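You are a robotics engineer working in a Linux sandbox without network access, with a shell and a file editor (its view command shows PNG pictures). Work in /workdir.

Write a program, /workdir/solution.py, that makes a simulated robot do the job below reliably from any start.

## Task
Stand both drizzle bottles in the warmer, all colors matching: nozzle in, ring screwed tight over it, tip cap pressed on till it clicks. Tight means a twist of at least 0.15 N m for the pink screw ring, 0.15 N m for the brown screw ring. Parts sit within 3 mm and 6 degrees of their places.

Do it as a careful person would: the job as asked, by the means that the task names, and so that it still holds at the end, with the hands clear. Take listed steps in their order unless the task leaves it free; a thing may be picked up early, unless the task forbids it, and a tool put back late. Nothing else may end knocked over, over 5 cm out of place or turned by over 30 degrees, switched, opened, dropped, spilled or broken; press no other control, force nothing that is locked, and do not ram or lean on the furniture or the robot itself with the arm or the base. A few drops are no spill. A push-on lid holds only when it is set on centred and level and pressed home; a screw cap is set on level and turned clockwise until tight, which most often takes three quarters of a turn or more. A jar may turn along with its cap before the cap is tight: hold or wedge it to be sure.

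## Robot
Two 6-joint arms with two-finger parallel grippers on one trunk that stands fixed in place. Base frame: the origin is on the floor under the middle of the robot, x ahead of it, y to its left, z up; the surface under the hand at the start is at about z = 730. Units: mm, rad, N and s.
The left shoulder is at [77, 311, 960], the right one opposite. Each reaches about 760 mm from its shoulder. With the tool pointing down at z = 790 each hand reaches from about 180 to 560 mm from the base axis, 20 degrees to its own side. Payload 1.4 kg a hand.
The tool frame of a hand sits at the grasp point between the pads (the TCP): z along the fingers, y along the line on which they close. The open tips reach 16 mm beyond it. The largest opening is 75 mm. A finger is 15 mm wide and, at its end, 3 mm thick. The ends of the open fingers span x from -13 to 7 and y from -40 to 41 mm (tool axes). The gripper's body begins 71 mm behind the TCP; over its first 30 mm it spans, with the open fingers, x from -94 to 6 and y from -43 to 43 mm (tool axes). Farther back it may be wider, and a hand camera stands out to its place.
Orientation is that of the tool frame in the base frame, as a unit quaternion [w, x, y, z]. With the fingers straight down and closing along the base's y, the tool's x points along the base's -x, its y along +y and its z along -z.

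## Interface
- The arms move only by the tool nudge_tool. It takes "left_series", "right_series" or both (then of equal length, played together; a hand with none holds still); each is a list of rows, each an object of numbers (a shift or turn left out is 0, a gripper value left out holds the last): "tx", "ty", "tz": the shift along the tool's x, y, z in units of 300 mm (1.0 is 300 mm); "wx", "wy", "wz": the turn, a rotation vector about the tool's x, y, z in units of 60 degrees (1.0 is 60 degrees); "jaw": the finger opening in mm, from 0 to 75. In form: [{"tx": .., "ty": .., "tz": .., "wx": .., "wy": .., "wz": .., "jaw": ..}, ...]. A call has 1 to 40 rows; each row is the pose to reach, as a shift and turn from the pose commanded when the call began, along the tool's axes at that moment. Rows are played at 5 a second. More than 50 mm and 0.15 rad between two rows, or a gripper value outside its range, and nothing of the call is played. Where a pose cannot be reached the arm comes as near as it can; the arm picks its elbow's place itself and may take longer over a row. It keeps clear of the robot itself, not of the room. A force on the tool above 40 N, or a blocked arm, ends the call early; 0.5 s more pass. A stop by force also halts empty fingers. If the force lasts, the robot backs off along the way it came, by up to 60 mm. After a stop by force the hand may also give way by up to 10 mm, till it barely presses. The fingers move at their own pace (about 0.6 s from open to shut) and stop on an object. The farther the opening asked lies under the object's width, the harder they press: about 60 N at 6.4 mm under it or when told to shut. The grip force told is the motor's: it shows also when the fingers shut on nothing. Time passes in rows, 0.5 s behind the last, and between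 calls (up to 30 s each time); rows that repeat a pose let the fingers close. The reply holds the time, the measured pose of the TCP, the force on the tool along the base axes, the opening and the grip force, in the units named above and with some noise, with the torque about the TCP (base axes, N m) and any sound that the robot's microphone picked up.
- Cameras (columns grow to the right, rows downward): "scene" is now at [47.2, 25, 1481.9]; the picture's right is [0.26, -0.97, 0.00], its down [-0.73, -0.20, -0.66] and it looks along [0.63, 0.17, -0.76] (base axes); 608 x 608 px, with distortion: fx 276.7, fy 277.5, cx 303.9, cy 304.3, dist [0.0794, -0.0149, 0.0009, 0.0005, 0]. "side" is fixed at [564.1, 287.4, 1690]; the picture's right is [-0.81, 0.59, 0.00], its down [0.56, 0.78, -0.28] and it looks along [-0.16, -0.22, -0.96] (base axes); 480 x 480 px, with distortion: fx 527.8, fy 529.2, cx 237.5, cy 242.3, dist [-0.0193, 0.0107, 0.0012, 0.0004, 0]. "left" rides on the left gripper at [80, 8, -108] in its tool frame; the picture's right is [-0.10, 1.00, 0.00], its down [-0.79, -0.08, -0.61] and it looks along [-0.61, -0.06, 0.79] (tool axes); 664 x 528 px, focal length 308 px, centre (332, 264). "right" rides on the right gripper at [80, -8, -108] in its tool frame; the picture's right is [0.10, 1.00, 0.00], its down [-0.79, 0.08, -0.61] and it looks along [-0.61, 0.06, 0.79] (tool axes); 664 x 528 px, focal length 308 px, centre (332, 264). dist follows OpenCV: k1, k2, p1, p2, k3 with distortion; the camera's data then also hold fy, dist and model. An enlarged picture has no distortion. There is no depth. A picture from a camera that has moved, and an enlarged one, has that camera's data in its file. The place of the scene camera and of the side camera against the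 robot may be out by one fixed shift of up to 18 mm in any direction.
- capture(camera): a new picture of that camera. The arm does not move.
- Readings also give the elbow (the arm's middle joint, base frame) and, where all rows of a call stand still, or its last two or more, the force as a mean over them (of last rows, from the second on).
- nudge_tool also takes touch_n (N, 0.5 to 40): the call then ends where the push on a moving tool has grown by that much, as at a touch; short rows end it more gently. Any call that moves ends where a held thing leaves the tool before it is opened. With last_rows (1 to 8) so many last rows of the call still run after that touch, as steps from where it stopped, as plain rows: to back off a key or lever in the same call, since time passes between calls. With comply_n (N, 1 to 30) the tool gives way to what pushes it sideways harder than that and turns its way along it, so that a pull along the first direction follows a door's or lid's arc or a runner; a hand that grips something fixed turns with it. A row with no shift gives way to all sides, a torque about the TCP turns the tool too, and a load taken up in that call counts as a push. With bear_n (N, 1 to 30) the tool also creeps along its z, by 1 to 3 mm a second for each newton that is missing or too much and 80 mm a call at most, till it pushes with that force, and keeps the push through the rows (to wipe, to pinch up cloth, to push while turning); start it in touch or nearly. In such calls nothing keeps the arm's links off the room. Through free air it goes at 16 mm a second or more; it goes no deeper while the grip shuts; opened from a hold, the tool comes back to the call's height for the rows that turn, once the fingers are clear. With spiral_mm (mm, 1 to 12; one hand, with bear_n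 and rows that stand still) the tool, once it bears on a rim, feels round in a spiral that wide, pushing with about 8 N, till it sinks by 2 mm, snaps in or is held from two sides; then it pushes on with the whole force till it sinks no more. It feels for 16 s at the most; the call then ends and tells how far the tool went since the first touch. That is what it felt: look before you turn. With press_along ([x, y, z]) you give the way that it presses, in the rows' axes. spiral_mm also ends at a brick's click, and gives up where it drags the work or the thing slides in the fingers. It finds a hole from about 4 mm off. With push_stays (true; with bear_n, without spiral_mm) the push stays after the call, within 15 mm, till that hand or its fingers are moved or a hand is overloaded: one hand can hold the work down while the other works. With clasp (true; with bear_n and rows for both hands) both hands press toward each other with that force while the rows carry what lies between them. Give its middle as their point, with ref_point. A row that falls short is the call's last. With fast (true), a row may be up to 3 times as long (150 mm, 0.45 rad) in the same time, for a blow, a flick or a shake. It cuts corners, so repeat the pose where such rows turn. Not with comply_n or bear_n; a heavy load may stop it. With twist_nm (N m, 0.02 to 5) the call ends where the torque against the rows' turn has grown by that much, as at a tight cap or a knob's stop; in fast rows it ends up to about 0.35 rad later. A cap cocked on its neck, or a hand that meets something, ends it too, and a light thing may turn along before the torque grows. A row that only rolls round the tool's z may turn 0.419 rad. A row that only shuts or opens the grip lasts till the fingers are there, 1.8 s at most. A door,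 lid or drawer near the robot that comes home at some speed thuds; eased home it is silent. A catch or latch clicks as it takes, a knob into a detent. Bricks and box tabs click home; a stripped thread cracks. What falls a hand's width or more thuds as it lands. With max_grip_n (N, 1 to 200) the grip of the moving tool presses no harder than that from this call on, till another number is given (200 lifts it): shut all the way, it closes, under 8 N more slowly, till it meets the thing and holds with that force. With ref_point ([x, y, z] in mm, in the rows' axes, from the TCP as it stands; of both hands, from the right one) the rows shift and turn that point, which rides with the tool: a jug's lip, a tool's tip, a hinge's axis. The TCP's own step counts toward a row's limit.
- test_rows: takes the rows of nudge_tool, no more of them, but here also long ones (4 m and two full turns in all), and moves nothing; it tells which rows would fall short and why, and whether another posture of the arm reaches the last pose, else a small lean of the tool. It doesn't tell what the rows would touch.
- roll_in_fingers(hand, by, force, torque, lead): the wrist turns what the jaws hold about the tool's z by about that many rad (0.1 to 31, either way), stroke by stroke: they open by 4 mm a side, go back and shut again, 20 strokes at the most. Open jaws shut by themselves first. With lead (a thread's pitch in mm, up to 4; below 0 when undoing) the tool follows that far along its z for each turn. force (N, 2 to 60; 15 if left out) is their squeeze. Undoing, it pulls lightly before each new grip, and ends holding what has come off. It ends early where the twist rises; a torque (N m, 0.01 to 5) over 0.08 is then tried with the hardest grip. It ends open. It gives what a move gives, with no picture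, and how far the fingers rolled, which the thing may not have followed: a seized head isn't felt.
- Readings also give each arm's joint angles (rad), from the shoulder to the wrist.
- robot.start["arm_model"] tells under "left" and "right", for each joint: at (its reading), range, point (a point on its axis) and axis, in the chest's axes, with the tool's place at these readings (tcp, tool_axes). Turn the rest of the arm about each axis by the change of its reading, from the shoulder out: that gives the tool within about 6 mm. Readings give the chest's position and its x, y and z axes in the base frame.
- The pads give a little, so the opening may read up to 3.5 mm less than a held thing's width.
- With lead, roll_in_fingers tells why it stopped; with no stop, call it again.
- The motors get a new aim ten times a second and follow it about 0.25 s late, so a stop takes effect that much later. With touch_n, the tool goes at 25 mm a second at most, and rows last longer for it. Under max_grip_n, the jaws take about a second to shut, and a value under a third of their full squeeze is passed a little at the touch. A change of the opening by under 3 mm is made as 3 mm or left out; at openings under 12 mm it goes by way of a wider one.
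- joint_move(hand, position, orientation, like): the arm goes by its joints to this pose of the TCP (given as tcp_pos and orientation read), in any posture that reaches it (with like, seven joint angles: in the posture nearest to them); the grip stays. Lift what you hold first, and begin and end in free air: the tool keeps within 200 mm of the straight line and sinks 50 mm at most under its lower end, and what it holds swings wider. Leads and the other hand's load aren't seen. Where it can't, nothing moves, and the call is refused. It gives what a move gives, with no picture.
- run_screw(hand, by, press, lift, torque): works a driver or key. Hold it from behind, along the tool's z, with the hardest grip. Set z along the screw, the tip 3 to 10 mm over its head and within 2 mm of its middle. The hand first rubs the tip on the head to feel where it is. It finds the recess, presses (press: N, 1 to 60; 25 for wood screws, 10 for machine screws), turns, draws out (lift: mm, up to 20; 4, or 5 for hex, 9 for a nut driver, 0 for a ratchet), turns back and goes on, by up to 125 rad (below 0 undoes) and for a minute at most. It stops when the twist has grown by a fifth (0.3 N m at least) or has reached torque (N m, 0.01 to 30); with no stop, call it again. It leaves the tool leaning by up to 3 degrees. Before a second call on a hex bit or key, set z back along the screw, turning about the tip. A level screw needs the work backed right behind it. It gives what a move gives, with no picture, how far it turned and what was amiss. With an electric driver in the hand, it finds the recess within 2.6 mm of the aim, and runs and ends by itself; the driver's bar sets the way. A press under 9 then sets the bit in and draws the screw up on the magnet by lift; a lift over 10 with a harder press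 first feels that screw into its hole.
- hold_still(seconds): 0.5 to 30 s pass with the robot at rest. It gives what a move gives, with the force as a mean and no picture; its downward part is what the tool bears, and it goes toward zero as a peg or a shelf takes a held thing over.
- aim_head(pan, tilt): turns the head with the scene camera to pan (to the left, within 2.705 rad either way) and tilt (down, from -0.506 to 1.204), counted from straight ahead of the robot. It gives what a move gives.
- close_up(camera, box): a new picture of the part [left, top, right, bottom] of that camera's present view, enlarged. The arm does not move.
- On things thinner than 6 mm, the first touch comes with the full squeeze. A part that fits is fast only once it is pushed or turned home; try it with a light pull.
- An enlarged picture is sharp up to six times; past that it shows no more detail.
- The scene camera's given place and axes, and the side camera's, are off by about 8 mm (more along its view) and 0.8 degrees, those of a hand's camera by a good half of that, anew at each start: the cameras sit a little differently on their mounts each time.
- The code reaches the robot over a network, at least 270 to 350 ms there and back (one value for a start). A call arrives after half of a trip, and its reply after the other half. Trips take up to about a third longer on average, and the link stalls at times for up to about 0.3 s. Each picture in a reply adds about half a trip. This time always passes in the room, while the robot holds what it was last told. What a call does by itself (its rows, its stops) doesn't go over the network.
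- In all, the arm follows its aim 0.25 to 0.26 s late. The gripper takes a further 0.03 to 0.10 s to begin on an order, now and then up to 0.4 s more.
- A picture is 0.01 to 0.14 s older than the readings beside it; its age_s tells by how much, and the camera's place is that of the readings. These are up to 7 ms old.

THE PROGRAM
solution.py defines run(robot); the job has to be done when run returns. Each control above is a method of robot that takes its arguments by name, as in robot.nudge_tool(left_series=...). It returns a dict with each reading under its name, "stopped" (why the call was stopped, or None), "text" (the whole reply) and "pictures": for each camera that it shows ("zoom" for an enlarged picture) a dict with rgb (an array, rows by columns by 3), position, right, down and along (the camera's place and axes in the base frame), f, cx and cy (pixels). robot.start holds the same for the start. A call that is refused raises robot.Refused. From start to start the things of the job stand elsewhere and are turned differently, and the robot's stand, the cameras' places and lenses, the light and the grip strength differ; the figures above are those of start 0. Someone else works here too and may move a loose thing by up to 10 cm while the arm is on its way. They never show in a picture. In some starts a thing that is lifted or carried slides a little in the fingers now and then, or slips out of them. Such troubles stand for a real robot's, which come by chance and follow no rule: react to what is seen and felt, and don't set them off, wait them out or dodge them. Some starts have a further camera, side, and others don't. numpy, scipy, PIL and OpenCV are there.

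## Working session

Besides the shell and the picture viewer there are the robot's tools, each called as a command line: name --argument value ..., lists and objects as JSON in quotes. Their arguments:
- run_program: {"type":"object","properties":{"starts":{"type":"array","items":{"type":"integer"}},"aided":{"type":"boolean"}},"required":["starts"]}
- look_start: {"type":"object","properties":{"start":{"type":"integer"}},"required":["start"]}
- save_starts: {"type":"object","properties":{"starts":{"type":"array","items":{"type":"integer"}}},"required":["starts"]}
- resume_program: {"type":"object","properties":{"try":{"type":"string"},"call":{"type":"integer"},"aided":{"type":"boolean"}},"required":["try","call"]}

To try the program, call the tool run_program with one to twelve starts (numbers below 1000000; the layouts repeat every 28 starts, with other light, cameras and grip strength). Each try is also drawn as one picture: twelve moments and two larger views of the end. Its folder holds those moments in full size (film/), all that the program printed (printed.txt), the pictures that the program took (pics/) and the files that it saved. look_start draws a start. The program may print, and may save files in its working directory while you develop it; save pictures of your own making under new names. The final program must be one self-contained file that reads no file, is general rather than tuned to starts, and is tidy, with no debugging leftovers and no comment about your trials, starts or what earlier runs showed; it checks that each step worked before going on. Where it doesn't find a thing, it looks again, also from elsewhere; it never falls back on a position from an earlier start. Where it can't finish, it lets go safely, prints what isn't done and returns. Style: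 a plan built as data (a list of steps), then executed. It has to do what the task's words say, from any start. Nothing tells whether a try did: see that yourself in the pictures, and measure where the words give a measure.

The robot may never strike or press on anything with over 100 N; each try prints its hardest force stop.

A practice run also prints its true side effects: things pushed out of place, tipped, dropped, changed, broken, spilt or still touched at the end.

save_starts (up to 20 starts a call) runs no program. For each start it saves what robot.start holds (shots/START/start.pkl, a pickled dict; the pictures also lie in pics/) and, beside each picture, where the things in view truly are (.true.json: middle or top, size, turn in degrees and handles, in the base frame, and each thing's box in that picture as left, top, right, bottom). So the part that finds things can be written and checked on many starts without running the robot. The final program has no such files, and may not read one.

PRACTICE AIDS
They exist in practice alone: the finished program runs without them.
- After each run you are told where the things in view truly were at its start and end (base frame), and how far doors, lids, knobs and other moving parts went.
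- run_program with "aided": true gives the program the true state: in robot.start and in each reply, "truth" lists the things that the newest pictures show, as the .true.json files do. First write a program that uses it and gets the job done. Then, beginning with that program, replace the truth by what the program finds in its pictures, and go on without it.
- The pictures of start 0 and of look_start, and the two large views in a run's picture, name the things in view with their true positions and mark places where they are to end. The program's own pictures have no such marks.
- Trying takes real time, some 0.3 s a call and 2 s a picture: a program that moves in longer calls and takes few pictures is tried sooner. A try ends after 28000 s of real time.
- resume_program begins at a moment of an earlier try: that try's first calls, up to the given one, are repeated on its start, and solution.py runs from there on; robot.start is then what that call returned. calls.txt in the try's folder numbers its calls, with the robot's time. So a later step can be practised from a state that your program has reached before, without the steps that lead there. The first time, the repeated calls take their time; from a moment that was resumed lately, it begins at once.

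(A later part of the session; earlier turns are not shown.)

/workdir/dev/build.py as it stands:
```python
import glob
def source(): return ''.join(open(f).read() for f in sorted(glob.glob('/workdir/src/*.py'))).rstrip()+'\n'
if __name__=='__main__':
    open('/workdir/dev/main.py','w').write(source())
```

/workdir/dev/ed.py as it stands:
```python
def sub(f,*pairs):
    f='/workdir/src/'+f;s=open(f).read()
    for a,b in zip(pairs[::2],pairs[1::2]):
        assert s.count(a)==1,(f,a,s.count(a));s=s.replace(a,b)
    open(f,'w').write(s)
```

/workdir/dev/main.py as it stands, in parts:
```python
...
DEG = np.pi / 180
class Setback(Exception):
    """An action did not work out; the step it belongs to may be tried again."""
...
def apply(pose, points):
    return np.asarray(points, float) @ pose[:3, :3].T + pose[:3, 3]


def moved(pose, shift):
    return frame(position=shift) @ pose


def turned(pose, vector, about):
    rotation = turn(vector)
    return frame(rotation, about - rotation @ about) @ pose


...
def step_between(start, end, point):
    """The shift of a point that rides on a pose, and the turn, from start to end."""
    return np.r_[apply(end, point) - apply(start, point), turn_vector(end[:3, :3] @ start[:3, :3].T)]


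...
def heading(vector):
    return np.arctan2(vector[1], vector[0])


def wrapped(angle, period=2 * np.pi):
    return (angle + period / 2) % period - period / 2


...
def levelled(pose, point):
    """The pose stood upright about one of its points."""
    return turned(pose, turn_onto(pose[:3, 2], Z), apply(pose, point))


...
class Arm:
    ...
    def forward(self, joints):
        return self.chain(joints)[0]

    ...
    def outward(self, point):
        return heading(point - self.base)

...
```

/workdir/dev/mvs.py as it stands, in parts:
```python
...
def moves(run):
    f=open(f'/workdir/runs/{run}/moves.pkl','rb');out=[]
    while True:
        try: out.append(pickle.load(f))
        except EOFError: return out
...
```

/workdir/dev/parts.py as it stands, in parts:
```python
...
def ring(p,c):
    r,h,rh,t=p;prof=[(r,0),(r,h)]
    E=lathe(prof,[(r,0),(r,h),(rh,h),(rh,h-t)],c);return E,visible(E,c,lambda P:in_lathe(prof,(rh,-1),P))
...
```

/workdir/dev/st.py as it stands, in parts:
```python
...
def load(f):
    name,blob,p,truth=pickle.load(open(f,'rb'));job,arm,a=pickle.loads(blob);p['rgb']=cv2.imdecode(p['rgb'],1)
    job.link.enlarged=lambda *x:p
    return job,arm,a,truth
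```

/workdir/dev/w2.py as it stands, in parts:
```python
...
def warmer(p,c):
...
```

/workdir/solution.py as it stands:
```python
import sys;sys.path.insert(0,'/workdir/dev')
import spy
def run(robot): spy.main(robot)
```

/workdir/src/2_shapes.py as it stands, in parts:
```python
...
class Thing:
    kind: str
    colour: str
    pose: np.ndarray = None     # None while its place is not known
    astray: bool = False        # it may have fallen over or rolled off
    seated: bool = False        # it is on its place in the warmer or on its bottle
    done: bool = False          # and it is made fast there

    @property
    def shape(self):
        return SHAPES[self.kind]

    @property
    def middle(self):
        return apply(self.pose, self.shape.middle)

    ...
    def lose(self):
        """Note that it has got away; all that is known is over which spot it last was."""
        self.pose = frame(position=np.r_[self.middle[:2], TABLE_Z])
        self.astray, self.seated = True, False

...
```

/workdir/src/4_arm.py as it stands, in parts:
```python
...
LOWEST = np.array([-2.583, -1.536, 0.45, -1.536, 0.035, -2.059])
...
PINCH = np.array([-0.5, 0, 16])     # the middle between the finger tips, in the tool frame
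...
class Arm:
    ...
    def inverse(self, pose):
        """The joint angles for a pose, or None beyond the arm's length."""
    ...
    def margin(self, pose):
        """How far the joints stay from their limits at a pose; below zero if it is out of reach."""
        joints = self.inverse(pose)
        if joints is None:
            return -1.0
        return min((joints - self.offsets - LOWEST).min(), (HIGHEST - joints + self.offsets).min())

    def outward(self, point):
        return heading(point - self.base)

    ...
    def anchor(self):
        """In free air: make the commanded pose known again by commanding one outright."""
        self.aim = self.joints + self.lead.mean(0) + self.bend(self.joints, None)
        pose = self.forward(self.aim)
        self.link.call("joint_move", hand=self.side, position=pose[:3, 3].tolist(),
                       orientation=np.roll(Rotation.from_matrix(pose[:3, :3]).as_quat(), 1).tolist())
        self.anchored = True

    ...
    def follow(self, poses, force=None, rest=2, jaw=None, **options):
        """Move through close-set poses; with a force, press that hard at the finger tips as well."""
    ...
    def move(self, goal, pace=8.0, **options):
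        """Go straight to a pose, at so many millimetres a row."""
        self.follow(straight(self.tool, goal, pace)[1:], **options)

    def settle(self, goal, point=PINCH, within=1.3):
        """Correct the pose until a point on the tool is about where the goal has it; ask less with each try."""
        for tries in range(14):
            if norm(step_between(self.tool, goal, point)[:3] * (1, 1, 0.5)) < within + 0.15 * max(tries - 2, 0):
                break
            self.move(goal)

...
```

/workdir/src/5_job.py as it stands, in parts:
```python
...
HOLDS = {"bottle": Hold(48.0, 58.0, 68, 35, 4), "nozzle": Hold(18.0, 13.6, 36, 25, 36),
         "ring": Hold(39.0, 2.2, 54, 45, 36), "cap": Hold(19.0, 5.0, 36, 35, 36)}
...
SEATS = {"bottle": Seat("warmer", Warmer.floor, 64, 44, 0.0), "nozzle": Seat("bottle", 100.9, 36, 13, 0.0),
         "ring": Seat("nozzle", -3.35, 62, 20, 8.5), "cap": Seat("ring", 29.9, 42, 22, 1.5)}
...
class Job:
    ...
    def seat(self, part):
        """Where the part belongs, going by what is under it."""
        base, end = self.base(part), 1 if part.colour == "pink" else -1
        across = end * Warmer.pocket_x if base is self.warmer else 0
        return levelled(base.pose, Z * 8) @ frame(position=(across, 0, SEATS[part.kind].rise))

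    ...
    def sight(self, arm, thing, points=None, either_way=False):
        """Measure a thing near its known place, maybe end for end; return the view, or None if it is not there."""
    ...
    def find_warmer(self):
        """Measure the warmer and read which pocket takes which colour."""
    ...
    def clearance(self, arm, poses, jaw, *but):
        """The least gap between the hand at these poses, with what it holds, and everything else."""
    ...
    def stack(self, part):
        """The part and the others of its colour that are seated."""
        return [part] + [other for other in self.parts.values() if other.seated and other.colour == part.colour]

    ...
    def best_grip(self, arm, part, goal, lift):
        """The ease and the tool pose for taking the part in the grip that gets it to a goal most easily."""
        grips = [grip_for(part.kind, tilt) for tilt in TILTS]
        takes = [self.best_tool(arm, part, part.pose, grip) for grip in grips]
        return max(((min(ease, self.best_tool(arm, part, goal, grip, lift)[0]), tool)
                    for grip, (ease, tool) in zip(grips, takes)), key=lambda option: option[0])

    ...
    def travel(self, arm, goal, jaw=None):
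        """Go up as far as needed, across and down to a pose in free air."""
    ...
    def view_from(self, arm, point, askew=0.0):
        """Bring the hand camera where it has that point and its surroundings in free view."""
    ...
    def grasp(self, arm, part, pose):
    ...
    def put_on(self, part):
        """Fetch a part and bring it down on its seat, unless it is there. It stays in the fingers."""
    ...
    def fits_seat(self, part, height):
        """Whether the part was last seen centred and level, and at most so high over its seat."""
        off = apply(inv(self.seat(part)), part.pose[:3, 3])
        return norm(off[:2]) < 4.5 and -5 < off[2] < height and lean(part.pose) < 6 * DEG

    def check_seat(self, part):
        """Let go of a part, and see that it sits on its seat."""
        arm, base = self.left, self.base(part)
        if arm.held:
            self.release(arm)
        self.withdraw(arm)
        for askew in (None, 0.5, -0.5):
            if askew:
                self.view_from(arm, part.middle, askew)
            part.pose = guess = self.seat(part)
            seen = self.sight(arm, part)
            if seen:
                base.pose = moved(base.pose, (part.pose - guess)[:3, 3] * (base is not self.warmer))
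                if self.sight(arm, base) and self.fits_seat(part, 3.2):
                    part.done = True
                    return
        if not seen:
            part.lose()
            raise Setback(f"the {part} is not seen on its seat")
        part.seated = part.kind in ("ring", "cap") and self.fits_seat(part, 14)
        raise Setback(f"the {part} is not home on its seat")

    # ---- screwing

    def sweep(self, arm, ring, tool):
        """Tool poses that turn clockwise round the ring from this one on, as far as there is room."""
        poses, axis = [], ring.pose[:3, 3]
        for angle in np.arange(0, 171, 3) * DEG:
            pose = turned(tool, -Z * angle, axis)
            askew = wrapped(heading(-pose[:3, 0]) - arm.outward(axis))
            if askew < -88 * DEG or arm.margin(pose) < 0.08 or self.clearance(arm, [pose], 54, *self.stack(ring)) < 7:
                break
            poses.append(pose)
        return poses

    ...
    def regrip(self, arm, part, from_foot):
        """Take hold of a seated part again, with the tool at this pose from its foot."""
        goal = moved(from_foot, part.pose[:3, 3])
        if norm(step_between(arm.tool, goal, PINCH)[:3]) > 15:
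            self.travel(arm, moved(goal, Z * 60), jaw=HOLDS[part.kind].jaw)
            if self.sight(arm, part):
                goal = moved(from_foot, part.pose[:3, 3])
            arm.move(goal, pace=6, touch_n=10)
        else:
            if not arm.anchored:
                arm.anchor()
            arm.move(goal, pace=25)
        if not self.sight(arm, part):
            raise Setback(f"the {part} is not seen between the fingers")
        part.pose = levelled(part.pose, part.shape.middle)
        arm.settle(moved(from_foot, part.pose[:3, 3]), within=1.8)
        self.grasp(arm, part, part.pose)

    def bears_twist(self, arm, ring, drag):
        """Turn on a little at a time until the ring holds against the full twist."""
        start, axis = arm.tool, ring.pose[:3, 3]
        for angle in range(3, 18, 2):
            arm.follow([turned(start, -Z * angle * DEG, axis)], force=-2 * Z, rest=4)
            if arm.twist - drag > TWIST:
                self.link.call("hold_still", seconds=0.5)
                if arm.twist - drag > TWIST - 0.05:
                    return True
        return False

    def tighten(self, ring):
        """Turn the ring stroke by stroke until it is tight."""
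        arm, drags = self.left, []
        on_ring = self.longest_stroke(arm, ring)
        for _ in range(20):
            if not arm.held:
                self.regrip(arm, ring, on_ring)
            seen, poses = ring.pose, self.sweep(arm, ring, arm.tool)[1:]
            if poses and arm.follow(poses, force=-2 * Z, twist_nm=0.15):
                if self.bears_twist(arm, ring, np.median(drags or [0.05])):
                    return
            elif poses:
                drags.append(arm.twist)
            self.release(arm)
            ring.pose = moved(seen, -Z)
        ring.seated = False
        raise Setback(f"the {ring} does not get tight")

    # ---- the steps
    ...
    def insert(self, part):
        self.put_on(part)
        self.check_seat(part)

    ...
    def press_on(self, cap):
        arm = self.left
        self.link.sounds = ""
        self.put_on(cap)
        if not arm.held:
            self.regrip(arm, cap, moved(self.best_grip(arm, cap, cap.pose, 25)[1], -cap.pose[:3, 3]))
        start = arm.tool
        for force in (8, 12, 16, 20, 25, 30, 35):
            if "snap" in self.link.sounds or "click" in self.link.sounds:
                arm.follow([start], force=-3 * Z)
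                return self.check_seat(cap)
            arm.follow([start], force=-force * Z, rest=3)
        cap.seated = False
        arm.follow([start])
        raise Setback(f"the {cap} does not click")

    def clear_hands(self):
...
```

```bash
cd /workdir && cp keep/v3.py solution.py; n=$(grep -n "STEP 8" runs/030_start317/dbg.txt | head -1 | cut -d: -f1); sed -n "$n,+95p" runs/030_start317/dbg.txt | cut -c1-215
```

```text
155 == STEP 8 screw the brown ring tight t=274
155    best_grip left brown ring 5.7 tilt 25
158    fit brown ring (sight<locate) q=0.90 n=158 at [496.8 -89.5 734. ] moved [-0.6  0.6  1. ] [-0.5  0.3  0. ] lean 0.5
158    locate left brown ring [496.9 -89.4 741.9] lean 0 true brown ring: [505.0, -91.0, 742.0] yaw 67.0 tilt 0 z [734.0, 750.0]
158    best_grip left brown ring 5.7 tilt 25
160    fit brown ring (sight<follow_part) q=0.90 n=156 at [498.3 -89.6 733.9] moved [ 1.5 -0.2 -0. ] [-0.6  0.1  0. ] lean 0.6
162    fit brown ring (sight<follow_part) q=0.90 n=155 at [498.2 -87.6 733.4] moved [-0.2  2.  -0.3] [-0.5  0.2  0. ] lean 0.6
164    fit brown ring (sight<follow_part) q=0.94 n=151 at [498.8 -86.9 733.4] moved [ 0.5  0.6 -0.1] [-0.5  0.2  0. ] lean 0.6
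167    settle [ 1.4  2.1 -4.3] -> [-0.7 -0.2 -1.6] [0.  0.2 0. ] in 3
168    grasp left brown ring 37.6 45.3 tilt 25 askew -2 true brown ring: [505.0, -90.0, 742.0] yaw 66.0 tilt 0 z [734.0, 750.0]
170    fit brown ring (sight_held<pick) q=0.94 n=125 at [499.4 -85.1 751.1] moved [-0.1  1.2  0.2] [-0.4  0.1 -0. ] lean 0.4
172    fit brown nozzle (sight<aim_at_seat) q=0.92 n=163 at [554.5 176.  838.4] moved [ 0.   1.9 -1.1] [0.1 0.2 0. ] lean 0.2
173    fit brown ring (sight_held<aim_at_seat) q=0.95 n=125 at [554.6 174.8 898.2] moved [ 0. -0. -0.] [ 0.1 -0.  -0. ] lean 0.1
174    settle [ 0.5 -0.3  0.7] -> [ 0.5 -0.3  0.7] [-0.1 -0.1 -0. ] in 0
175    settle [-0.2 -1.   0.5] -> [-0.2 -1.   0.5] [-0.1 -0.2 -0. ] in 0
178    lower 8.0 of 20..4 off [-0.2  0.3] F [-0.5 -0.8  3.9]
181    release left tips [552.6 174.4 844.5]
183    fit brown ring (sight<regrip) q=0.90 n=121 at [551.8 173.1 842.8] moved [-2.3 -3.2  0.8] [ 0.6  0.5 -0. ] lean 0.7
184    settle [-2.8 -3.3  0.4] -> [-0.7  0.6  0.6] [0.2 0.2 0.1] in 1
185    grasp left brown ring 38.2 44.9 tilt 25 askew 85 true brown ring: [561.0, 167.0, 852.0] yaw 9.0 tilt 0 z [844.0, 860.0]
189    release left tips [551.8 174.7 843. ]
191    fit brown ring (sight<regrip) q=0.84 n=120 at [551.7 173.2 841.5] moved [-0.1  0.1 -0.3] [0.4 0.6 0. ] lean 0.7
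195    settle [ 1.6 -0.3  3.5] -> [-0.5  0.3 -0.9] [ 0.1  0.1 -0. ] in 4
196    grasp left brown ring 37.4 45.6 tilt 25 askew 85 true brown ring: [561.0, 167.0, 851.0] yaw -159.0 tilt 0 z [843.0, 859.0]
200    release left tips [552.3 174.8 840.4]
202    fit brown ring (sight<regrip) q=0.88 n=118 at [551.5 173.4 840.2] moved [-0.2  0.1 -0.4] [0.4 0.7 0. ] lean 0.8
202    settle [-0.9  0.2 -0.5] -> [-0.9  0.2 -0.5] [-0.1  0.2 -0. ] in 0
203    grasp left brown ring 37.9 42.6 tilt 25 askew 85 true brown ring: [561.0, 167.0, 849.0] yaw 34.0 tilt 0 z [841.0, 857.0]
207    release left tips [549.9 174.6 841.5]
209    fit brown ring (sight<regrip) q=0.87 n=117 at [551.4 173.3 838.4] moved [-0.1 -0.1 -0.8] [ 0.4  0.6 -0. ] lean 0.7
209    settle [ 0.9 -0.3  1.2] -> [ 0.9 -0.3  1.2] [-0.1 -0.1  0.2] in 0
210    grasp left brown ring 37.9 42.2 tilt 25 askew 85 true brown ring: [561.0, 167.0, 848.0] yaw -134.0 tilt 0 z [840.0, 856.0]
214    release left tips [550.9 174.5 839.6]
216    fit brown ring (sight<regrip) q=0.86 n=116 at [551.1 173.3 837.2] moved [-0.3 -0.  -0.2] [0.4 0.7 0. ] lean 0.8
216    settle [ 0.7 -0.8  1.3] -> [ 0.7 -0.8  1.3] [-0.1 -0.3  0.1] in 0
217    grasp left brown ring 37.6 40.9 tilt 25 askew 85 true brown ring: [561.0, 167.0, 847.0] yaw 59.0 tilt 0 z [839.0, 855.0]
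221    release left tips [551.4 173.6 842.4]
223    fit brown ring (sight<regrip) q=0.87 n=116 at [551.2 173.2 835.8] moved [ 0.2 -0.1 -0.4] [0.4 0.6 0. ] lean 0.7
228    settle [ 1.4 -1.3  2.4] -> [-1.9  0.5 -1.1] [0.1 0.5 0.2] in 5
229    grasp left brown ring 38.2 45.7 tilt 25 askew 85 true brown ring: [563.0, 166.0, 846.0] yaw -108.0 tilt 1 z [837.0, 854.0]
231      ! nudge_tool stopped in row 16 (left hand): the torque grew by the amount asked; the commanded pose is now the measured one {}
237 >>> Setback (screw the brown ring tight): a pose is out of the left arm's reach
239    release left tips [575.3 167.5 837.6]
245    fit brown ring (sight<regrip) q=0.71 n=123 at [571.5 166.  836.5] moved [-5.8 -1.4  5.9] [ 1.5  4.8 -0. ] lean 0.5
247    fit brown ring (sight<regrip) q=0.73 n=116 at [570.7 165.5 835.6] moved [-0.9 -0.5 -0.9] [0.1 0.  0. ] lean 0.6
247    settle [-0.3 -0.5  1.1] -> [-0.3 -0.5  1.1] [-0.2 -0.5  0.3] in 0
248    grasp left brown ring 38.1 42.4 tilt 40 askew 67 true brown ring: [580.0, 160.0, 844.0] yaw 83.0 tilt 0 z [836.0, 852.0]
249      ! nudge_tool stopped in row 3 (left hand): the torque grew by the amount asked; the commanded pose is now the measured one {}
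258    bears_twist True twist 0.34 drag 0.05
260    release left tips [571.1 167.4 839.3]
263    fit brown ring (sight<check_seat) q=0.14 n=114 at [556.2 169.1 838.4] moved [ 1.7 -7.   3.3] [ 0.4 -0.  -0. ] lean 0.4
263    fit brown ring (sight<check_seat) q=0.30 n=63 at [569.3 167.7 817. ] moved [ 15.6  -7.4 -18.1] [-6.1  5.4  0. ] lean 8.2
266    fit brown ring (sight<check_seat) q=0.24 n=107 at [548.9 164.8 830.8] moved [ -5.6 -11.3  -4.3] [ 0.5 -0.2 -0. ] lean 0.5
266    fit brown ring (sight<check_seat) q=0.26 n=94 at [551.1 164.7 828.7] moved [ -3.5 -11.3  -6.3] [-0.2 -0.9 -0. ] lean 1.0
268    fit brown ring (sight<check_seat) q=0.27 n=113 at [556.1 179.2 835.6] moved [2.  3.3 0.6] [-0.7  2.5 -0. ] lean 2.6
268    fit brown ring (sight<check_seat) q=0.31 n=82 at [562.  177.4 832. ] moved [ 7.   1.3 -3. ] [ 1.6 -3.9  0. ] lean 4.2
268 >>> Setback (screw the brown ring tight): the brown ring is not seen on its seat
271    fit brown nozzle (sight<landed_on_seat) q=0.20 n=201 at [548.  172.5 844.4] moved [-6.5 -3.7  6. ] [ 0.4 -0.2 -0. ] lean 0.6
271    fit brown nozzle (sight<landed_on_seat) q=0.29 n=208 at [548.8 172.1 847.9] moved [-7.5 -3.2  9.4] [-1.9 -4.8 -0. ] lean 5.1
272    fit brown ring (sight<landed_on_seat) q=0.34 n=103 at [561.5 170.9 844.9] moved [ 7.  -5.4  1.3] [ 2.5 -0.3  0. ] lean 2.6
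272    fit brown ring (sight<landed_on_seat) q=0.68 n=81 at [571.4 165.7 835.6] moved [ 17.  -10.3  -7.9] [ 0.1  0.4 -0. ] lean 0.4
272    fits_seat brown ring False [-7.6 18.3  0.6] lean 0.4
272    best_grip left brown ring 5.8 tilt 20
272    best_grip left brown ring 5.8 tilt 20
274    fit brown ring (sight<follow_part) q=0.53 n=107 at [573.2 166.2 836.1] moved [1.8 0.5 0.4] [ 0.1 -0.3 -0. ] lean 0.3
276    fit brown ring (sight<follow_part) q=0.67 n=85 at [571.5 166.9 835.8] moved [-1.7  0.7 -0.2] [-0. -0. -0.] lean 0.2
278    fit brown ring (sight<follow_part) q=0.78 n=71 at [571.6 167.6 835.3] moved [ 0.   0.7 -0.5] [-0.  0.  0.] lean 0.2
279    settle [ 1.3  1.  -1.8] -> [-0.6 -0.5 -0.8] [-0.   0.1 -0. ] in 1
280    grasp left brown ring 38.1 42.9 tilt 20 askew 0 true brown ring: [580.0, 160.0, 844.0] yaw 77.0 tilt 0 z [836.0, 852.0]
282    fit brown ring (sight_held<pick) q=0.69 n=110 at [571.3 169.1 856.8] moved [ 0.1  1.7 -0.2] [ 0.1  0.1 -0. ] lean 0.4
284    fit brown nozzle (sight<aim_at_seat) q=0.06 n=90 at [562.4 171.1 844.6] moved [ 7.7 -4.1  6.2] [-2.1 -0.6 -0. ] lean 2.0
284    fit brown nozzle (sight<aim_at_seat) q=0.16 n=96 at [564.5 172.6 840.9] moved [ 8.9 -3.5  2.5] [ 0.4 -3.1  0. ] lean 3.1
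284 >>> Setback (screw the brown ring tight): the brown nozzle is not where it was
289    fit brown ring (sight_held<set_down) q=0.17 n=132 at [340.8 -20.3 776.4] moved [ 1.3 -2.5  0.8] [-6.4 -2.2 -0. ] lean 8.4
289    fit brown ring (sight_held<set_down) q=0.26 n=139 at [344.  -24.4 773.2] moved [ 4.8 -5.7 -2.6] [-13.1  -0.5  -0. ] lean 14.5
289    fit brown ring (sight_held<set_down) q=0.22 n=139 at [345.1 -27.1 771.4] moved [ 6.  -7.7 -4.6] [-18.2   0.9  -0. ] lean 19.5
289    fit brown ring (sight_held<set_down) q=0.16 n=105 at [349.8 -27.4 773. ] moved [ 6.6 -6.1 -5.4] [-35.  -32.7   0.1] lean 49.5
291    lower 20.8 of 14..-22 off [ 2.3 -3.1] F [-3.3  3.2  7.9]
296    fit brown ring (sight_held<set_down) q=0.24 n=125 at [326.2  66.  776.6] moved [-1.9  1.2  6.8] [-3.4  0.4 -0. ] lean 3.0
296    fit brown ring (sight_held<set_down) q=0.20 n=127 at [329.4  63.1 773.7] moved [ 2.1 -1.2  3.7] [-8.  6.  0.] lean 10.2
296    fit brown ring (sight_held<set_down) q=0.18 n=135 at [332.9  60.8 769.8] moved [ 4.7 -3.6 -0.1] [-6.5 -0.3  0. ] lean 5.6
296    fit brown ring (sight_held<set_down) q=0.16 n=130 at [330.8  63.3 775.3] moved [ 1.7 -0.3  5.2] [-13.3  -6.5   0. ] lean 13.3
298    lower 19.4 of 14..-22 off [ 4.7 -5. ] F [-2.   2.6  8.2]
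303    fit brown ring (sight_held<set_down) q=0.17 n=126 at [329.7 -74.7 771.7] moved [-0.1 -0.3  4.8] [-2.9  1.  -0. ] lean 2.6
303    fit brown ring (sight_held<set_down) q=0.26 n=128 at [332.4 -77.9 768.8] moved [ 2.8 -3.2  1.9] [-4.  3. -0.] lean 4.9
303    fit brown ring (sight_held<set_down) q=0.25 n=127 at [332.2 -77.7 769. ] moved [ 2.7 -3.1  2.1] [-4.2  3.5 -0. ] lean 5.4
303    fit brown ring (sight_held<set_down) q=0.17 n=128 at [331.5 -76.9 769.7] moved [ 2.3 -2.   2.7] [-5.7  5.8  0. ] lean 8.2
305    lower 20.2 of 14..-22 off [ 3.8 -5.1] F [-0.1  1.8  5.3]
310    fit brown ring (sight_held<set_down) q=0.18 n=127 at [329.6 134.2 773.7] moved [ 1.  -0.9  3.8] [-3.1  0.1 -0. ] lean 2.4
310    fit brown ring (sight_held<set_down) q=0.28 n=126 at [329.3 134.9 777.2] moved [0.3 1.  7.3] [-11.5  -3.   -0. ] lean 10.5
310    fit brown ring (sight_held<set_down) q=0.28 n=128 at [331.7 132.5 771.8] moved [ 3.7 -2.   1.9] [-8.2  4.1  0. ] lean 8.8
310    fit brown ring (sight_held<set_down) q=0.16 n=138 at [335.8 130.8 772.1] moved [ 6.  -1.9  1.8] [-20.2  -9.4  -0. ] lean 20.8
312    lower 18.5 of 14..-22 off [ 9.6 -5.9] F [-0.8  0.8  8.5]
317    fit brown ring (sight_held<set_down) q=0.14 n=130 at [ 333.9 -147.8  764.2] moved [ 3.7 -4.5  0.4] [-3.5 -1.5 -0. ] lean 1.9
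317    fit brown ring (sight_held<set_down) q=0.24 n=129 at [ 331.6 -146.9  765.7] moved [ 2.5 -3.5  1.9] [-4.6  6.2  0. ] lean 8.1
317    fit brown ring (sight_held<set_down) q=0.25 n=128 at [ 331.3 -146.8  765.9] moved [ 2.4 -3.3  2. ] [-5.3  7.4  0. ] lean 9.5
```

```bash
cd /workdir && cat > /tmp/mv.py <<'E'
import sys,pickle;sys.path.insert(0,'/workdir/dev')
import numpy as np,main as m
np.set_printoptions(precision=1,suppress=True,linewidth=220)
d=sys.argv[1];lo,hi=int(sys.argv[2]),int(sys.argv[3])
job,_,_=pickle.load(open(d+'/step9.pkl','rb'));arm=job.left
f=open(d+'/moves.pkl','rb')
while 1:
    try: r=pickle.load(f)
    except EOFError: break
    if lo<=r['call']<=hi and r['side']=='left':
        tip=lambda q:m.apply(arm.forward(q+arm.offsets),m.PINCH)
        T=arm.forward(r['q1']+arm.offsets)
        print(r['call'],r['by'][:9].ljust(9),r['n'],'goal',tip(r['goal']),'got',tip(r['q1']),'aim',tip(r['a1']),'ask %.0f'%np.degrees(m.wrapped(m.heading(-T[:3,0])-arm.outward(T[:3,3]))),'q',np.round(r['q1'],2).tolist(),'aim-q',(r['a1']-r['q1'])*1e3)
E
python3 /tmp/mv.py runs/030_start317 203 262; python3 -c "
import sys;sys.path.insert(0,'dev');import main as m;print(m.LOWEST,m.HIGHEST)"; sed -n 228,240p runs/030_start317/calls.txt
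```

```text
205 screw_on  56 goal [551.1 173.5 845.5] got [551.4 174.7 843.5] aim [545.6 176.6 832.6] ask -84 q [0.18, 1.06, 0.68, 1.33, 1.1, -1.51] aim-q [-1.8 20.9  3.4 12.  -0.6 -8.6]
208 regrip    30 goal [551.6 173.4 843.6] got [550.6 173.6 841.6] aim [549.6 173.9 838.4] ask 85 q [0.33, 1.06, 0.7, 1.32, 1.98, 1.56] aim-q [  1.9  25.9 -36.3  27.9   4.9   8.2]
212 screw_on  56 goal [550.8 172.8 842.9] got [551.  174.5 841.3] aim [545.1 176.  829.6] ask -84 q [0.18, 1.06, 0.7, 1.31, 1.1, -1.5] aim-q [ -0.6  29.9 -11.   21.7   0.4 -12. ]
215 regrip    30 goal [551.5 173.3 841.8] got [550.4 174.  840.3] aim [549.4 173.9 836.2] ask 85 q [0.33, 1.06, 0.69, 1.32, 1.97, 1.56] aim-q [  3.3  20.7 -22.7  17.3   6.6   9.3]
219 screw_on  56 goal [549.5 172.2 841.8] got [550.2 174.  840.1] aim [544.2 175.3 829. ] ask -84 q [0.18, 1.05, 0.72, 1.3, 1.1, -1.5] aim-q [-1.8 24.5 -2.2 15.7 -3.8 -7.2]
222 regrip    30 goal [551.2 173.3 840.6] got [550.  174.4 837.8] aim [549.5 173.6 835.4] ask 85 q [0.33, 1.06, 0.7, 1.31, 1.97, 1.56] aim-q [  4.9  18.9 -25.6  18.7   8.7  10.4]
224 settle    1 goal [551.3 173.1 840.3] got [549.8 174.2 835.8] aim [550.2 173.1 836.4] ask 85 q [0.33, 1.07, 0.69, 1.32, 1.97, 1.56] aim-q [  5.4   7.2 -14.9  10.4   9.6  11.6]
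225 settle    1 goal [551.3 173.1 840.3] got [550.  174.4 837. ] aim [554.7 171.4 846.6] ask 85 q [0.33, 1.06, 0.72, 1.3, 1.97, 1.57] aim-q [  5.6  -9.2 -18.7   2.9   8.1   5.4]
226 settle    1 goal [551.3 173.1 840.3] got [554.  172.5 845.8] aim [549.5 172.9 835.3] ask 86 q [0.33, 1.06, 0.67, 1.33, 1.98, 1.57] aim-q [ 4.3 19.5  4.8  3.3  6.1 -6.1]
227 settle    1 goal [551.3 173.1 840.3] got [548.7 173.  835.3] aim [549.3 169.9 830.2] ask 85 q [0.33, 1.07, 0.7, 1.31, 1.97, 1.56] aim-q [ 3.2 13.  -5.8 -7.2 -6.1 -5. ]
228 settle    1 goal [551.3 173.1 840.3] got [553.2 172.6 841.3] aim [558.4 170.5 851.2] ask 85 q [0.33, 1.06, 0.7, 1.3, 1.98, 1.56] aim-q [  2.8  -7.3 -23.8   4.    5.9  -1. ]
231 screw_on  56 goal [548.7 173.4 841.7] got [551.2 174.8 839.4] aim [551.2 174.8 839.4] ask -80 q [0.18, 1.03, 0.75, 1.26, 1.11, -1.43] aim-q [0. 0. 0. 0. 0. 0.]
232 g         1 goal [551.2 175.  839.4] got [550.4 174.4 838.2] aim [546.  176.  826.8] ask -82 q [0.18, 1.07, 0.69, 1.31, 1.11, -1.47] aim-q [ -0.1  29.5 -11.7  18.6   3.4 -26. ]
233 g         1 goal [551.2 175.1 839.4] got [550.5 174.8 838.3] aim [546.6 178.8 826.3] ask -83 q [0.18, 1.08, 0.67, 1.33, 1.11, -1.5] aim-q [ -0.4  41.3 -34.1  35.2  16.4 -34.6]
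234 g         1 goal [551.2 175.2 839.4] got [551.3 175.2 838.4] aim [546.7 179.  826.3] ask -85 q [0.18, 1.1, 0.62, 1.37, 1.11, -1.53] aim-q [  0.2  42.1 -35.1  37.8  16.4 -36.9]
235 g         1 goal [551.2 175.3 839.4] got [553.1 174.9 837.6] aim [546.7 178.8 826.3] ask -86 q [0.18, 1.12, 0.58, 1.39, 1.11, -1.55] aim-q [  1.3  48.9 -51.9  58.4  19.  -54.3]
236 g         1 goal [551.2 175.3 839.4] got [574.2 167.8 839.4] aim [545.6 177.  825.7] ask -90 q [0.18, 1.16, 0.5, 1.36, 1.1, -1.58] aim-q [  0.8  44.9 -36.6 136.1  23.8 -67.5]
237 g         1 goal [551.3 175.4 839.4] got [576.4 168.9 837.3] aim [533.2 183.3 800.9] ask -91 q [0.18, 1.17, 0.49, 1.36, 1.1, -1.59] aim-q [ -2.7  88.7 -26.7 165.2  30.7 -91.3]
240 withdraw  4 goal [575.4 167.6 857.7] got [573.  168.4 853.5] aim [578.4 168.2 863.4] ask -91 q [0.18, 1.08, 0.61, 1.31, 1.09, -1.59] aim-q [ -0.4 -12.9 -11.6  -6.2   2.9   2.7]
241 withdraw  6 goal [573.  168.4 903.8] got [572.9 169.  908.6] aim [573.9 169.  914.1] ask -93 q [0.18, 0.97, 0.61, 1.34, 1.09, -1.59] aim-q [ -0.9  -5.4 -10.3   5.   -1.4   2.4]
244 regrip    30 goal [578.  167.3 896.2] got [576.1 167.8 889.6] aim [580.1 165.1 902.7] ask 66 q [0.4, 0.99, 0.71, 1.19, 2.21, 1.25] aim-q [  3.7 -27.7   7.5 -16.9   6.3   6.1]
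246 regrip    8 goal [571.5 166.1 842. ] got [571.1 166.  840.1] aim [574.3 163.8 848.8] ask 67 q [0.41, 0.94, 0.99, 0.94, 2.21, 1.25] aim-q [  3.3 -19.8   8.  -12.7   7.   11.2]
249 screw_on  48 goal [571.2 164.8 840.4] got [569.9 169.2 838.9] aim [569.9 169.2 838.9] ask 65 q [0.4, 0.89, 1.09, 0.85, 2.2, 1.2] aim-q [0. 0. 0. 0. 0. 0.]
250 g         1 goal [569.9 169.2 838.9] got [571.  169.3 839.3] aim [565.8 169.2 834.8] ask 62 q [0.4, 0.86, 1.14, 0.78, 2.19, 1.14] aim-q [ -4.   -5.6  18.2  -0.6 -25.5 -10.7]
251 g         1 goal [569.9 169.2 838.9] got [571.3 169.4 839.1] aim [565.6 169.3 834.8] ask 61 q [0.4, 0.85, 1.17, 0.75, 2.18, 1.11] aim-q [ -5.  -11.6  28.1 -10.3 -31.3 -26.8]
252 g         1 goal [570.  169.2 838.9] got [571.7 169.6 838.7] aim [565.5 169.5 834.7] ask 59 q [0.4, 0.83, 1.22, 0.7, 2.17, 1.06] aim-q [ -4.1  -9.3  21.7  -0.3 -29.7 -21.5]
253 g         1 goal [570.  169.2 838.9] got [571.6 169.4 838.7] aim [565.3 169.6 834.6] ask 56 q [0.39, 0.81, 1.25, 0.66, 2.15, 1.01] aim-q [ -3.5 -10.   24.4  -2.4 -25.4 -17.8]
254 g         1 goal [570.  169.2 838.9] got [571.2 168.9 839.1] aim [565.1 169.7 834.5] ask 54 q [0.39, 0.79, 1.29, 0.61, 2.14, 0.97] aim-q [ -4.6  -7.3  20.8   0.9 -25.1 -15.2]
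255 g         1 goal [570.  169.2 838.9] got [570.8 168.8 839. ] aim [564.9 169.9 834.4] ask 52 q [0.39, 0.77, 1.32, 0.57, 2.12, 0.92] aim-q [ -4.   -5.3  17.9   3.5 -20.4 -10.3]
256 g         1 goal [570.1 169.2 838.9] got [570.6 168.6 839. ] aim [564.8 170.  834.4] ask 51 q [0.39, 0.76, 1.34, 0.55, 2.11, 0.9] aim-q [ -6.5 -11.   29.  -10.2 -28.9 -28.7]
257 g         1 goal [570.1 169.2 838.9] got [570.8 168.5 839. ] aim [564.6 170.1 834.3] ask 49 q [0.38, 0.75, 1.37, 0.52, 2.1, 0.86] aim-q [ -7.1 -11.4  29.2  -9.7 -31.  -34.5]
261 withdraw  4 goal [571.  167.4 859.4] got [573.8 166.7 859.3] aim [574.7 166.6 871.2] ask 49 q [0.39, 0.74, 1.3, 0.59, 2.1, 0.86] aim-q [ -1.6 -26.8   4.1   2.4  -2.7   3. ]
262 withdraw  5 goal [573.8 166.7 903.8] got [577.1 166.  904.1] aim [576.1 166.1 915.7] ask 49 q [0.39, 0.72, 1.15, 0.76, 2.1, 0.86] aim-q [ -0.6 -27.6   5.6   5.1  -3.1   3. ]
[-2.583 -1.536  0.45  -1.536  0.035 -2.059] [3.019 2.059 3.054 1.536 3.107 2.059]
228 496.9 s nudge_tool
229 498.9 s nudge_tool
230 511.4 s nudge_tool
231 515.6 s nudge_tool
232 517.7 s nudge_tool
233 519.6 s nudge_tool
234 521.5 s nudge_tool
235 523.5 s nudge_tool
236 525.4 s nudge_tool
237 527.4 s nudge_tool
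238 528.8 s nudge_tool
239 530.6 s nudge_tool
240 532.8 s nudge_tool
```

```bash
cd /workdir && cat > /tmp/el.py <<'E'
import sys,pickle,glob;sys.path.insert(0,'/workdir/dev')
import numpy as np,main as m
np.set_printoptions(precision=1,suppress=True,linewidth=220)
job,_,_=pickle.load(open('/workdir/runs/030_start317/step9.pkl','rb'))
rows=[]
for d in sorted(glob.glob('/workdir/runs/0[12]*')):
    try: f=open(d+'/moves.pkl','rb')
    except: continue
    if d[-16:].split('/')[-1]<'017': continue
    while 1:
        try: r=pickle.load(f)
        except EOFError: break
        arm=job.left if r['side']=='left' else job.right
        tip=lambda q:m.apply(arm.forward(q),m.PINCH)
        rows.append((d.split('/')[-1],r['call'],r['by'],r['goal'][2],np.linalg.norm((tip(r['goal'])-tip(r['q1']))),r['force'] is not None,r['goal'][3]))
print(len(rows))
for lo,hi in((0,.5),(.5,.55),(.55,.6),(.6,.65),(.65,.7),(.7,.8),(.8,1),(1,3)):
    for F in(False,True):
        s=[r for r in rows if lo<=r[3]<hi and r[5]==F]
        if s:
            e=np.array([r[4] for r in s]);import collections
            print(lo,hi,'force' if F else 'free ',len(s),'err med %.1f p90 %.1f max %.1f'%(np.median(e),np.percentile(e,90),e.max()),dict(collections.Counter(r[2] for r in s).most_common(5)) if hi<=.8 else '')
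E
python3 /tmp/el.py
```

```text
12100
0 0.5 free  2 err med 179.1 p90 245.6 max 262.2 {'set_down': 1, 'lower': 1}
0.5 0.55 free  80 err med 2.7 p90 5.8 max 17.0 {'view_from': 49, 'withdraw': 14, 'pick': 13, 'aim_at_seat': 3, 'follow_part': 1}
0.5 0.55 force 7 err med 3.1 p90 7.1 max 12.4 {'screw_on': 7}
0.55 0.6 free  89 err med 2.9 p90 5.5 max 11.3 {'view_from': 38, 'pick': 32, 'withdraw': 15, 'aim_at_seat': 3, 'regrip': 1}
0.55 0.6 force 9 err med 2.4 p90 5.0 max 9.8 {'screw_on': 8, 'g': 1}
0.6 0.65 free  144 err med 3.1 p90 6.4 max 17.2 {'view_from': 82, 'pick': 26, 'withdraw': 19, 'follow_part': 10, 'settle': 4}
0.6 0.65 force 23 err med 2.9 p90 4.7 max 7.6 {'screw_on': 20, 'g': 3}
0.65 0.7 free  265 err med 3.1 p90 6.3 max 11.4 {'view_from': 70, 'pick': 51, 'settle': 49, 'follow_part': 42, 'withdraw': 37}
0.65 0.7 force 15 err med 2.6 p90 3.7 max 3.9 {'screw_on': 12, 'g': 3}
0.7 0.8 free  519 err med 2.4 p90 5.2 max 78.8 {'settle': 178, 'pick': 129, 'follow_part': 115, 'regrip': 32, 'view_from': 28}
0.7 0.8 force 51 err med 2.5 p90 4.9 max 8.1 {'screw_on': 43, 'g': 8}
0.8 1 free  1406 err med 2.1 p90 4.6 max 13.1 
0.8 1 force 155 err med 2.2 p90 3.2 max 6.5 
1 3 free  8413 err med 1.6 p90 3.9 max 503.2 
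1 3 force 922 err med 2.0 p90 3.4 max 7.0 
```

```bash
cd /workdir && python3 - <<'E'
import sys;sys.path.insert(0,'/workdir/dev')
from ed import sub
sub('2_shapes.py',
'''    done: bool = False          # and it is made fast there
''',
'''    fast: bool = False          # it is screwed or snapped on, so lifting it would lift the bottle
    done: bool = False          # it has been seen to be home
''')
sub('4_arm.py',
'''    def outward(self, point):
''',
'''    def steady_at(self, pose):
        """Whether the arm is far enough from its limits, and from full stretch, to work against something."""
        return self.margin(pose) > 0.08 and self.inverse(pose)[2] > LOWEST[2] + 0.25

    def outward(self, point):
''')
sub('5_job.py',
'''        """Let go of a part, and see that it sits on its seat."""
''',
'''        """Let go of a part, and see that it sits on its seat; the warmer may have been pushed aside."""
''',
'''        for askew in (None, 0.5, -0.5):
            if askew:
                self.view_from(arm, part.middle, askew)
''',
'''        for askew in (0, 0.5, -0.5):
            if askew < 0:
                self.find_warmer()
            if askew:
                self.view_from(arm, part.middle, askew)
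''',
'''        if not seen:
            part.lose()
            raise Setback(f"the {part} is not seen on its seat")
        part.seated = part.kind in ("ring", "cap") and self.fits_seat(part, 14)
        raise Setback(f"the {part} is not home on its seat")
''',
'''        part.seated = part.fast
        if not (seen or part.fast):
            part.lose()
        raise Setback(f"the {part} is not {'home' if seen else 'seen'} on its seat")
''',
'''    def sweep(self, arm, ring, tool):
        """Tool poses that turn clockwise round the ring from this one on, as far as there is room."""
        poses, axis = [], ring.pose[:3, 3]
        for angle in np.arange(0, 171, 3) * DEG:
            pose = turned(tool, -Z * angle, axis)
            askew = wrapped(heading(-pose[:3, 0]) - arm.outward(axis))
            if askew < -88 * DEG or arm.margin(pose) < 0.08 or self.clearance(arm, [pose], 54, *self.stack(ring)) < 7:
''',
'''    def sweep(self, arm, ring, tool, degrees=range(0, 171, 3)):
        """Tool poses turned clockwise round the ring from this one, as far as there is room."""
        poses, axis = [], ring.pose[:3, 3]
        for angle in degrees:
            pose = turned(tool, -Z * angle * DEG, axis)
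            askew = wrapped(heading(-pose[:3, 0]) - arm.outward(axis))
            if askew < -88 * DEG or not arm.steady_at(pose) or self.clearance(arm, [pose], 54, *self.stack(ring)) < 7:
''',
'''        goal = moved(from_foot, part.pose[:3, 3])
        if norm(step_between(arm.tool, goal, PINCH)[:3]) > 15:
            self.travel(arm, moved(goal, Z * 60), jaw=HOLDS[part.kind].jaw)
            if self.sight(arm, part):
                goal = moved(from_foot, part.pose[:3, 3])
            arm.move(goal, pace=6, touch_n=10)
        else:
            if not arm.anchored:
                arm.anchor()
            arm.move(goal, pace=25)
        if not self.sight(arm, part):
            raise Setback(f"the {part} is not seen between the fingers")
        part.pose = levelled(part.pose, part.shape.middle)
        arm.settle(moved(from_foot, part.pose[:3, 3]), within=1.8)
        self.grasp(arm, part, part.pose)
''',
'''        goal = moved(from_foot, part.pose[:3, 3])
        if norm(step_between(arm.tool, goal, PINCH)[:3]) > 15:
            self.travel(arm, moved(goal, Z * 60), jaw=HOLDS[part.kind].jaw)
            arm.move(moved(from_foot, self.sighted_foot(arm, part)), pace=6, touch_n=10)
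        else:
            if not arm.anchored:
                arm.anchor()
            arm.move(goal, pace=25)
        arm.settle(moved(from_foot, self.sighted_foot(arm, part)), within=1.8)
        self.grasp(arm, part, part.pose)

    def sighted_foot(self, arm, part):
        """Look where a seated part's foot is. If it is gone, the warmer has to be found anew."""
        if not self.sight(arm, part):
            self.warmer.done = False
            raise Setback(f"the {part} is not where it was")
        part.pose = levelled(part.pose, part.shape.middle)
        return part.pose[:3, 3]
''',
'''        start, axis = arm.tool, ring.pose[:3, 3]
        for angle in range(3, 18, 2):
            arm.follow([turned(start, -Z * angle * DEG, axis)], force=-2 * Z, rest=4)
''',
'''        for pose in self.sweep(arm, ring, arm.tool, range(3, 18, 2)):
            arm.follow([pose], force=-2 * Z, rest=4)
''',
'''        """Turn the ring stroke by stroke until it is tight."""
''',
'''        """Turn the ring stroke by stroke until it is tight. One that never sinks has missed the thread."""
''',
'''                if self.bears_twist(arm, ring, np.median(drags or [0.05])):
                    return
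''',
'''                if self.bears_twist(arm, ring, np.median(drags or [0.05])):
                    ring.fast = True
                    return
''',
'''        ring.seated = False
        raise Setback(f"the {ring} does not get tight")
''',
'''        ring.seated = ring.fast or (ring.pose - self.seat(ring))[2, 3] < SEATS["ring"].rest - 3
        raise Setback(f"the {ring} does not get tight")

    def snap(self, cap):
        """Press the cap down harder and harder until it is heard to click."""
        arm = self.left
        if not arm.held:
            self.regrip(arm, cap, moved(self.best_grip(arm, cap, cap.pose, 25)[1], -cap.pose[:3, 3]))
        start = arm.tool
        for force in (8, 12, 16, 20, 25, 30, 35):
            if "snap" in self.link.sounds or "click" in self.link.sounds:
                cap.fast = True
                arm.follow([start], force=-3 * Z)
                return
            arm.follow([start], force=-force * Z, rest=3)
        cap.seated = False
        arm.follow([start])
        raise Setback(f"the {cap} does not click")
''',
'''        arm = self.left
        self.link.sounds = ""
        self.put_on(cap)
        if not arm.held:
            self.regrip(arm, cap, moved(self.best_grip(arm, cap, cap.pose, 25)[1], -cap.pose[:3, 3]))
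        start = arm.tool
        for force in (8, 12, 16, 20, 25, 30, 35):
            if "snap" in self.link.sounds or "click" in self.link.sounds:
                arm.follow([start], force=-3 * Z)
                return self.check_seat(cap)
            arm.follow([start], force=-force * Z, rest=3)
        cap.seated = False
        arm.follow([start])
        raise Setback(f"the {cap} does not click")
''',
'''        if not cap.fast:
            self.link.sounds = ""
            self.put_on(cap)
            self.snap(cap)
        self.check_seat(cap)
''',
'''    # ---- screwing
''','''    # ---- making fast
''')
E
python3 dev/build.py; python3 dev/lint.py; sed -n '/def check_seat/,/def clear_hands/p' src/5_job.py; ls shots | head -50 | tr '\n' ' '
```

```text
unused def run
unused local edges eye
    def check_seat(self, part):
        """Let go of a part, and see that it sits on its seat; the warmer may have been pushed aside."""
        arm, base = self.left, self.base(part)
        if arm.held:
            self.release(arm)
        self.withdraw(arm)
        for askew in (0, 0.5, -0.5):
            if askew < 0:
                self.find_warmer()
            if askew:
                self.view_from(arm, part.middle, askew)
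            part.pose = guess = self.seat(part)
            seen = self.sight(arm, part)
            if seen:
                base.pose = moved(base.pose, (part.pose - guess)[:3, 3] * (base is not self.warmer))
                if self.sight(arm, base) and self.fits_seat(part, 3.2):
                    part.done = True
                    return
        part.seated = part.fast
        if not (seen or part.fast):
            part.lose()
        raise Setback(f"the {part} is not {'home' if seen else 'seen'} on its seat")

    # ---- making fast

    def sweep(self, arm, ring, tool, degrees=range(0, 171, 3)):
        """Tool poses turned clockwise round the ring from this one, as far as there is room."""
        poses, axis = [], ring.pose[:3, 3]
        for angle in degrees:
            pose = turned(tool, -Z * angle * DEG, axis)
            askew = wrapped(heading(-pose[:3, 0]) - arm.outward(axis))
            if askew < -88 * DEG or not arm.steady_at(pose) or self.clearance(arm, [pose], 54, *self.stack(ring)) < 7:
                break
            poses.append(pose)
        return poses

    def longest_stroke(self, arm, ring):
        """The tool's pose, relative to the ring's foot, from which it can turn the ring farthest."""
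        foot = ring.pose[:3, 3]
        tools = [frame(turn(Z * (arm.outward(foot) + askew * DEG)), foot) @ inv(grip_for("ring", tilt * DEG))
                 for tilt in (25, 18, 32, 40) for askew in (84, 66, 48, 30, 10)]
        return moved(max(tools, key=lambda tool: len(self.sweep(arm, ring, tool))), -foot)

    def regrip(self, arm, part, from_foot):
        """Take hold of a seated part again, with the tool at this pose from its foot."""
        goal = moved(from_foot, part.pose[:3, 3])
        if norm(step_between(arm.tool, goal, PINCH)[:3]) > 15:
            self.travel(arm, moved(goal, Z * 60), jaw=HOLDS[part.kind].jaw)
            arm.move(moved(from_foot, self.sighted_foot(arm, part)), pace=6, touch_n=10)
        else:
            if not arm.anchored:
                arm.anchor()
            arm.move(goal, pace=25)
        arm.settle(moved(from_foot, self.sighted_foot(arm, part)), within=1.8)
        self.grasp(arm, part, part.pose)

    def sighted_foot(self, arm, part):
        """Look where a seated part's foot is. If it is gone, the warmer has to be found anew."""
        if not self.sight(arm, part):
            self.warmer.done = False
            raise Setback(f"the {part} is not where it was")
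        part.pose = levelled(part.pose, part.shape.middle)
        return part.pose[:3, 3]

    def bears_twist(self, arm, ring, drag):
        """Turn on a little at a time until the ring holds against the full twist."""
        for pose in self.sweep(arm, ring, arm.tool, range(3, 18, 2)):
            arm.follow([pose], force=-2 * Z, rest=4)
            if arm.twist - drag > TWIST:
                self.link.call("hold_still", seconds=0.5)
                if arm.twist - drag > TWIST - 0.05:
                    return True
        return False

    def tighten(self, ring):
        """Turn the ring stroke by stroke until it is tight. One that never sinks has missed the thread."""
        arm, drags = self.left, []
        on_ring = self.longest_stroke(arm, ring)
        for _ in range(20):
            if not arm.held:
                self.regrip(arm, ring, on_ring)
            seen, poses = ring.pose, self.sweep(arm, ring, arm.tool)[1:]
            if poses and arm.follow(poses, force=-2 * Z, twist_nm=0.15):
                if self.bears_twist(arm, ring, np.median(drags or [0.05])):
                    ring.fast = True
                    return
            elif poses:
                drags.append(arm.twist)
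            self.release(arm)
            ring.pose = moved(seen, -Z)
        ring.seated = ring.fast or (ring.pose - self.seat(ring))[2, 3] < SEATS["ring"].rest - 3
        raise Setback(f"the {ring} does not get tight")

    def snap(self, cap):
        """Press the cap down harder and harder until it is heard to click."""
        arm = self.left
        if not arm.held:
            self.regrip(arm, cap, moved(self.best_grip(arm, cap, cap.pose, 25)[1], -cap.pose[:3, 3]))
        start = arm.tool
        for force in (8, 12, 16, 20, 25, 30, 35):
            if "snap" in self.link.sounds or "click" in self.link.sounds:
                cap.fast = True
                arm.follow([start], force=-3 * Z)
                return
            arm.follow([start], force=-force * Z, rest=3)
        cap.seated = False
        arm.follow([start])
        raise Setback(f"the {cap} does not click")

    # ---- the steps

    def get_ready(self):
        for arm in self.arms:
            arm.find_mount(5)
            self.park(arm)
            arm.set_jaw(36)
            arm.find_mount(1.5)

    def look_round(self):
        self.survey([thing for thing in self.things if thing.pose is None])

    def insert(self, part):
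        self.put_on(part)
        self.check_seat(part)

    def screw_on(self, ring):
        self.put_on(ring)
        self.tighten(ring)
        self.check_seat(ring)

    def press_on(self, cap):
        if not cap.fast:
            self.link.sounds = ""
            self.put_on(cap)
            self.snap(cap)
        self.check_seat(cap)

    def clear_hands(self):
0 1 10 11 12 13 14 15 16 17 18 19 2 20 21 22 23 24 25 26 27 28 29 3 30 31 32 33 34 35 36 37 38 39 4 5 6 7 8 9 
```

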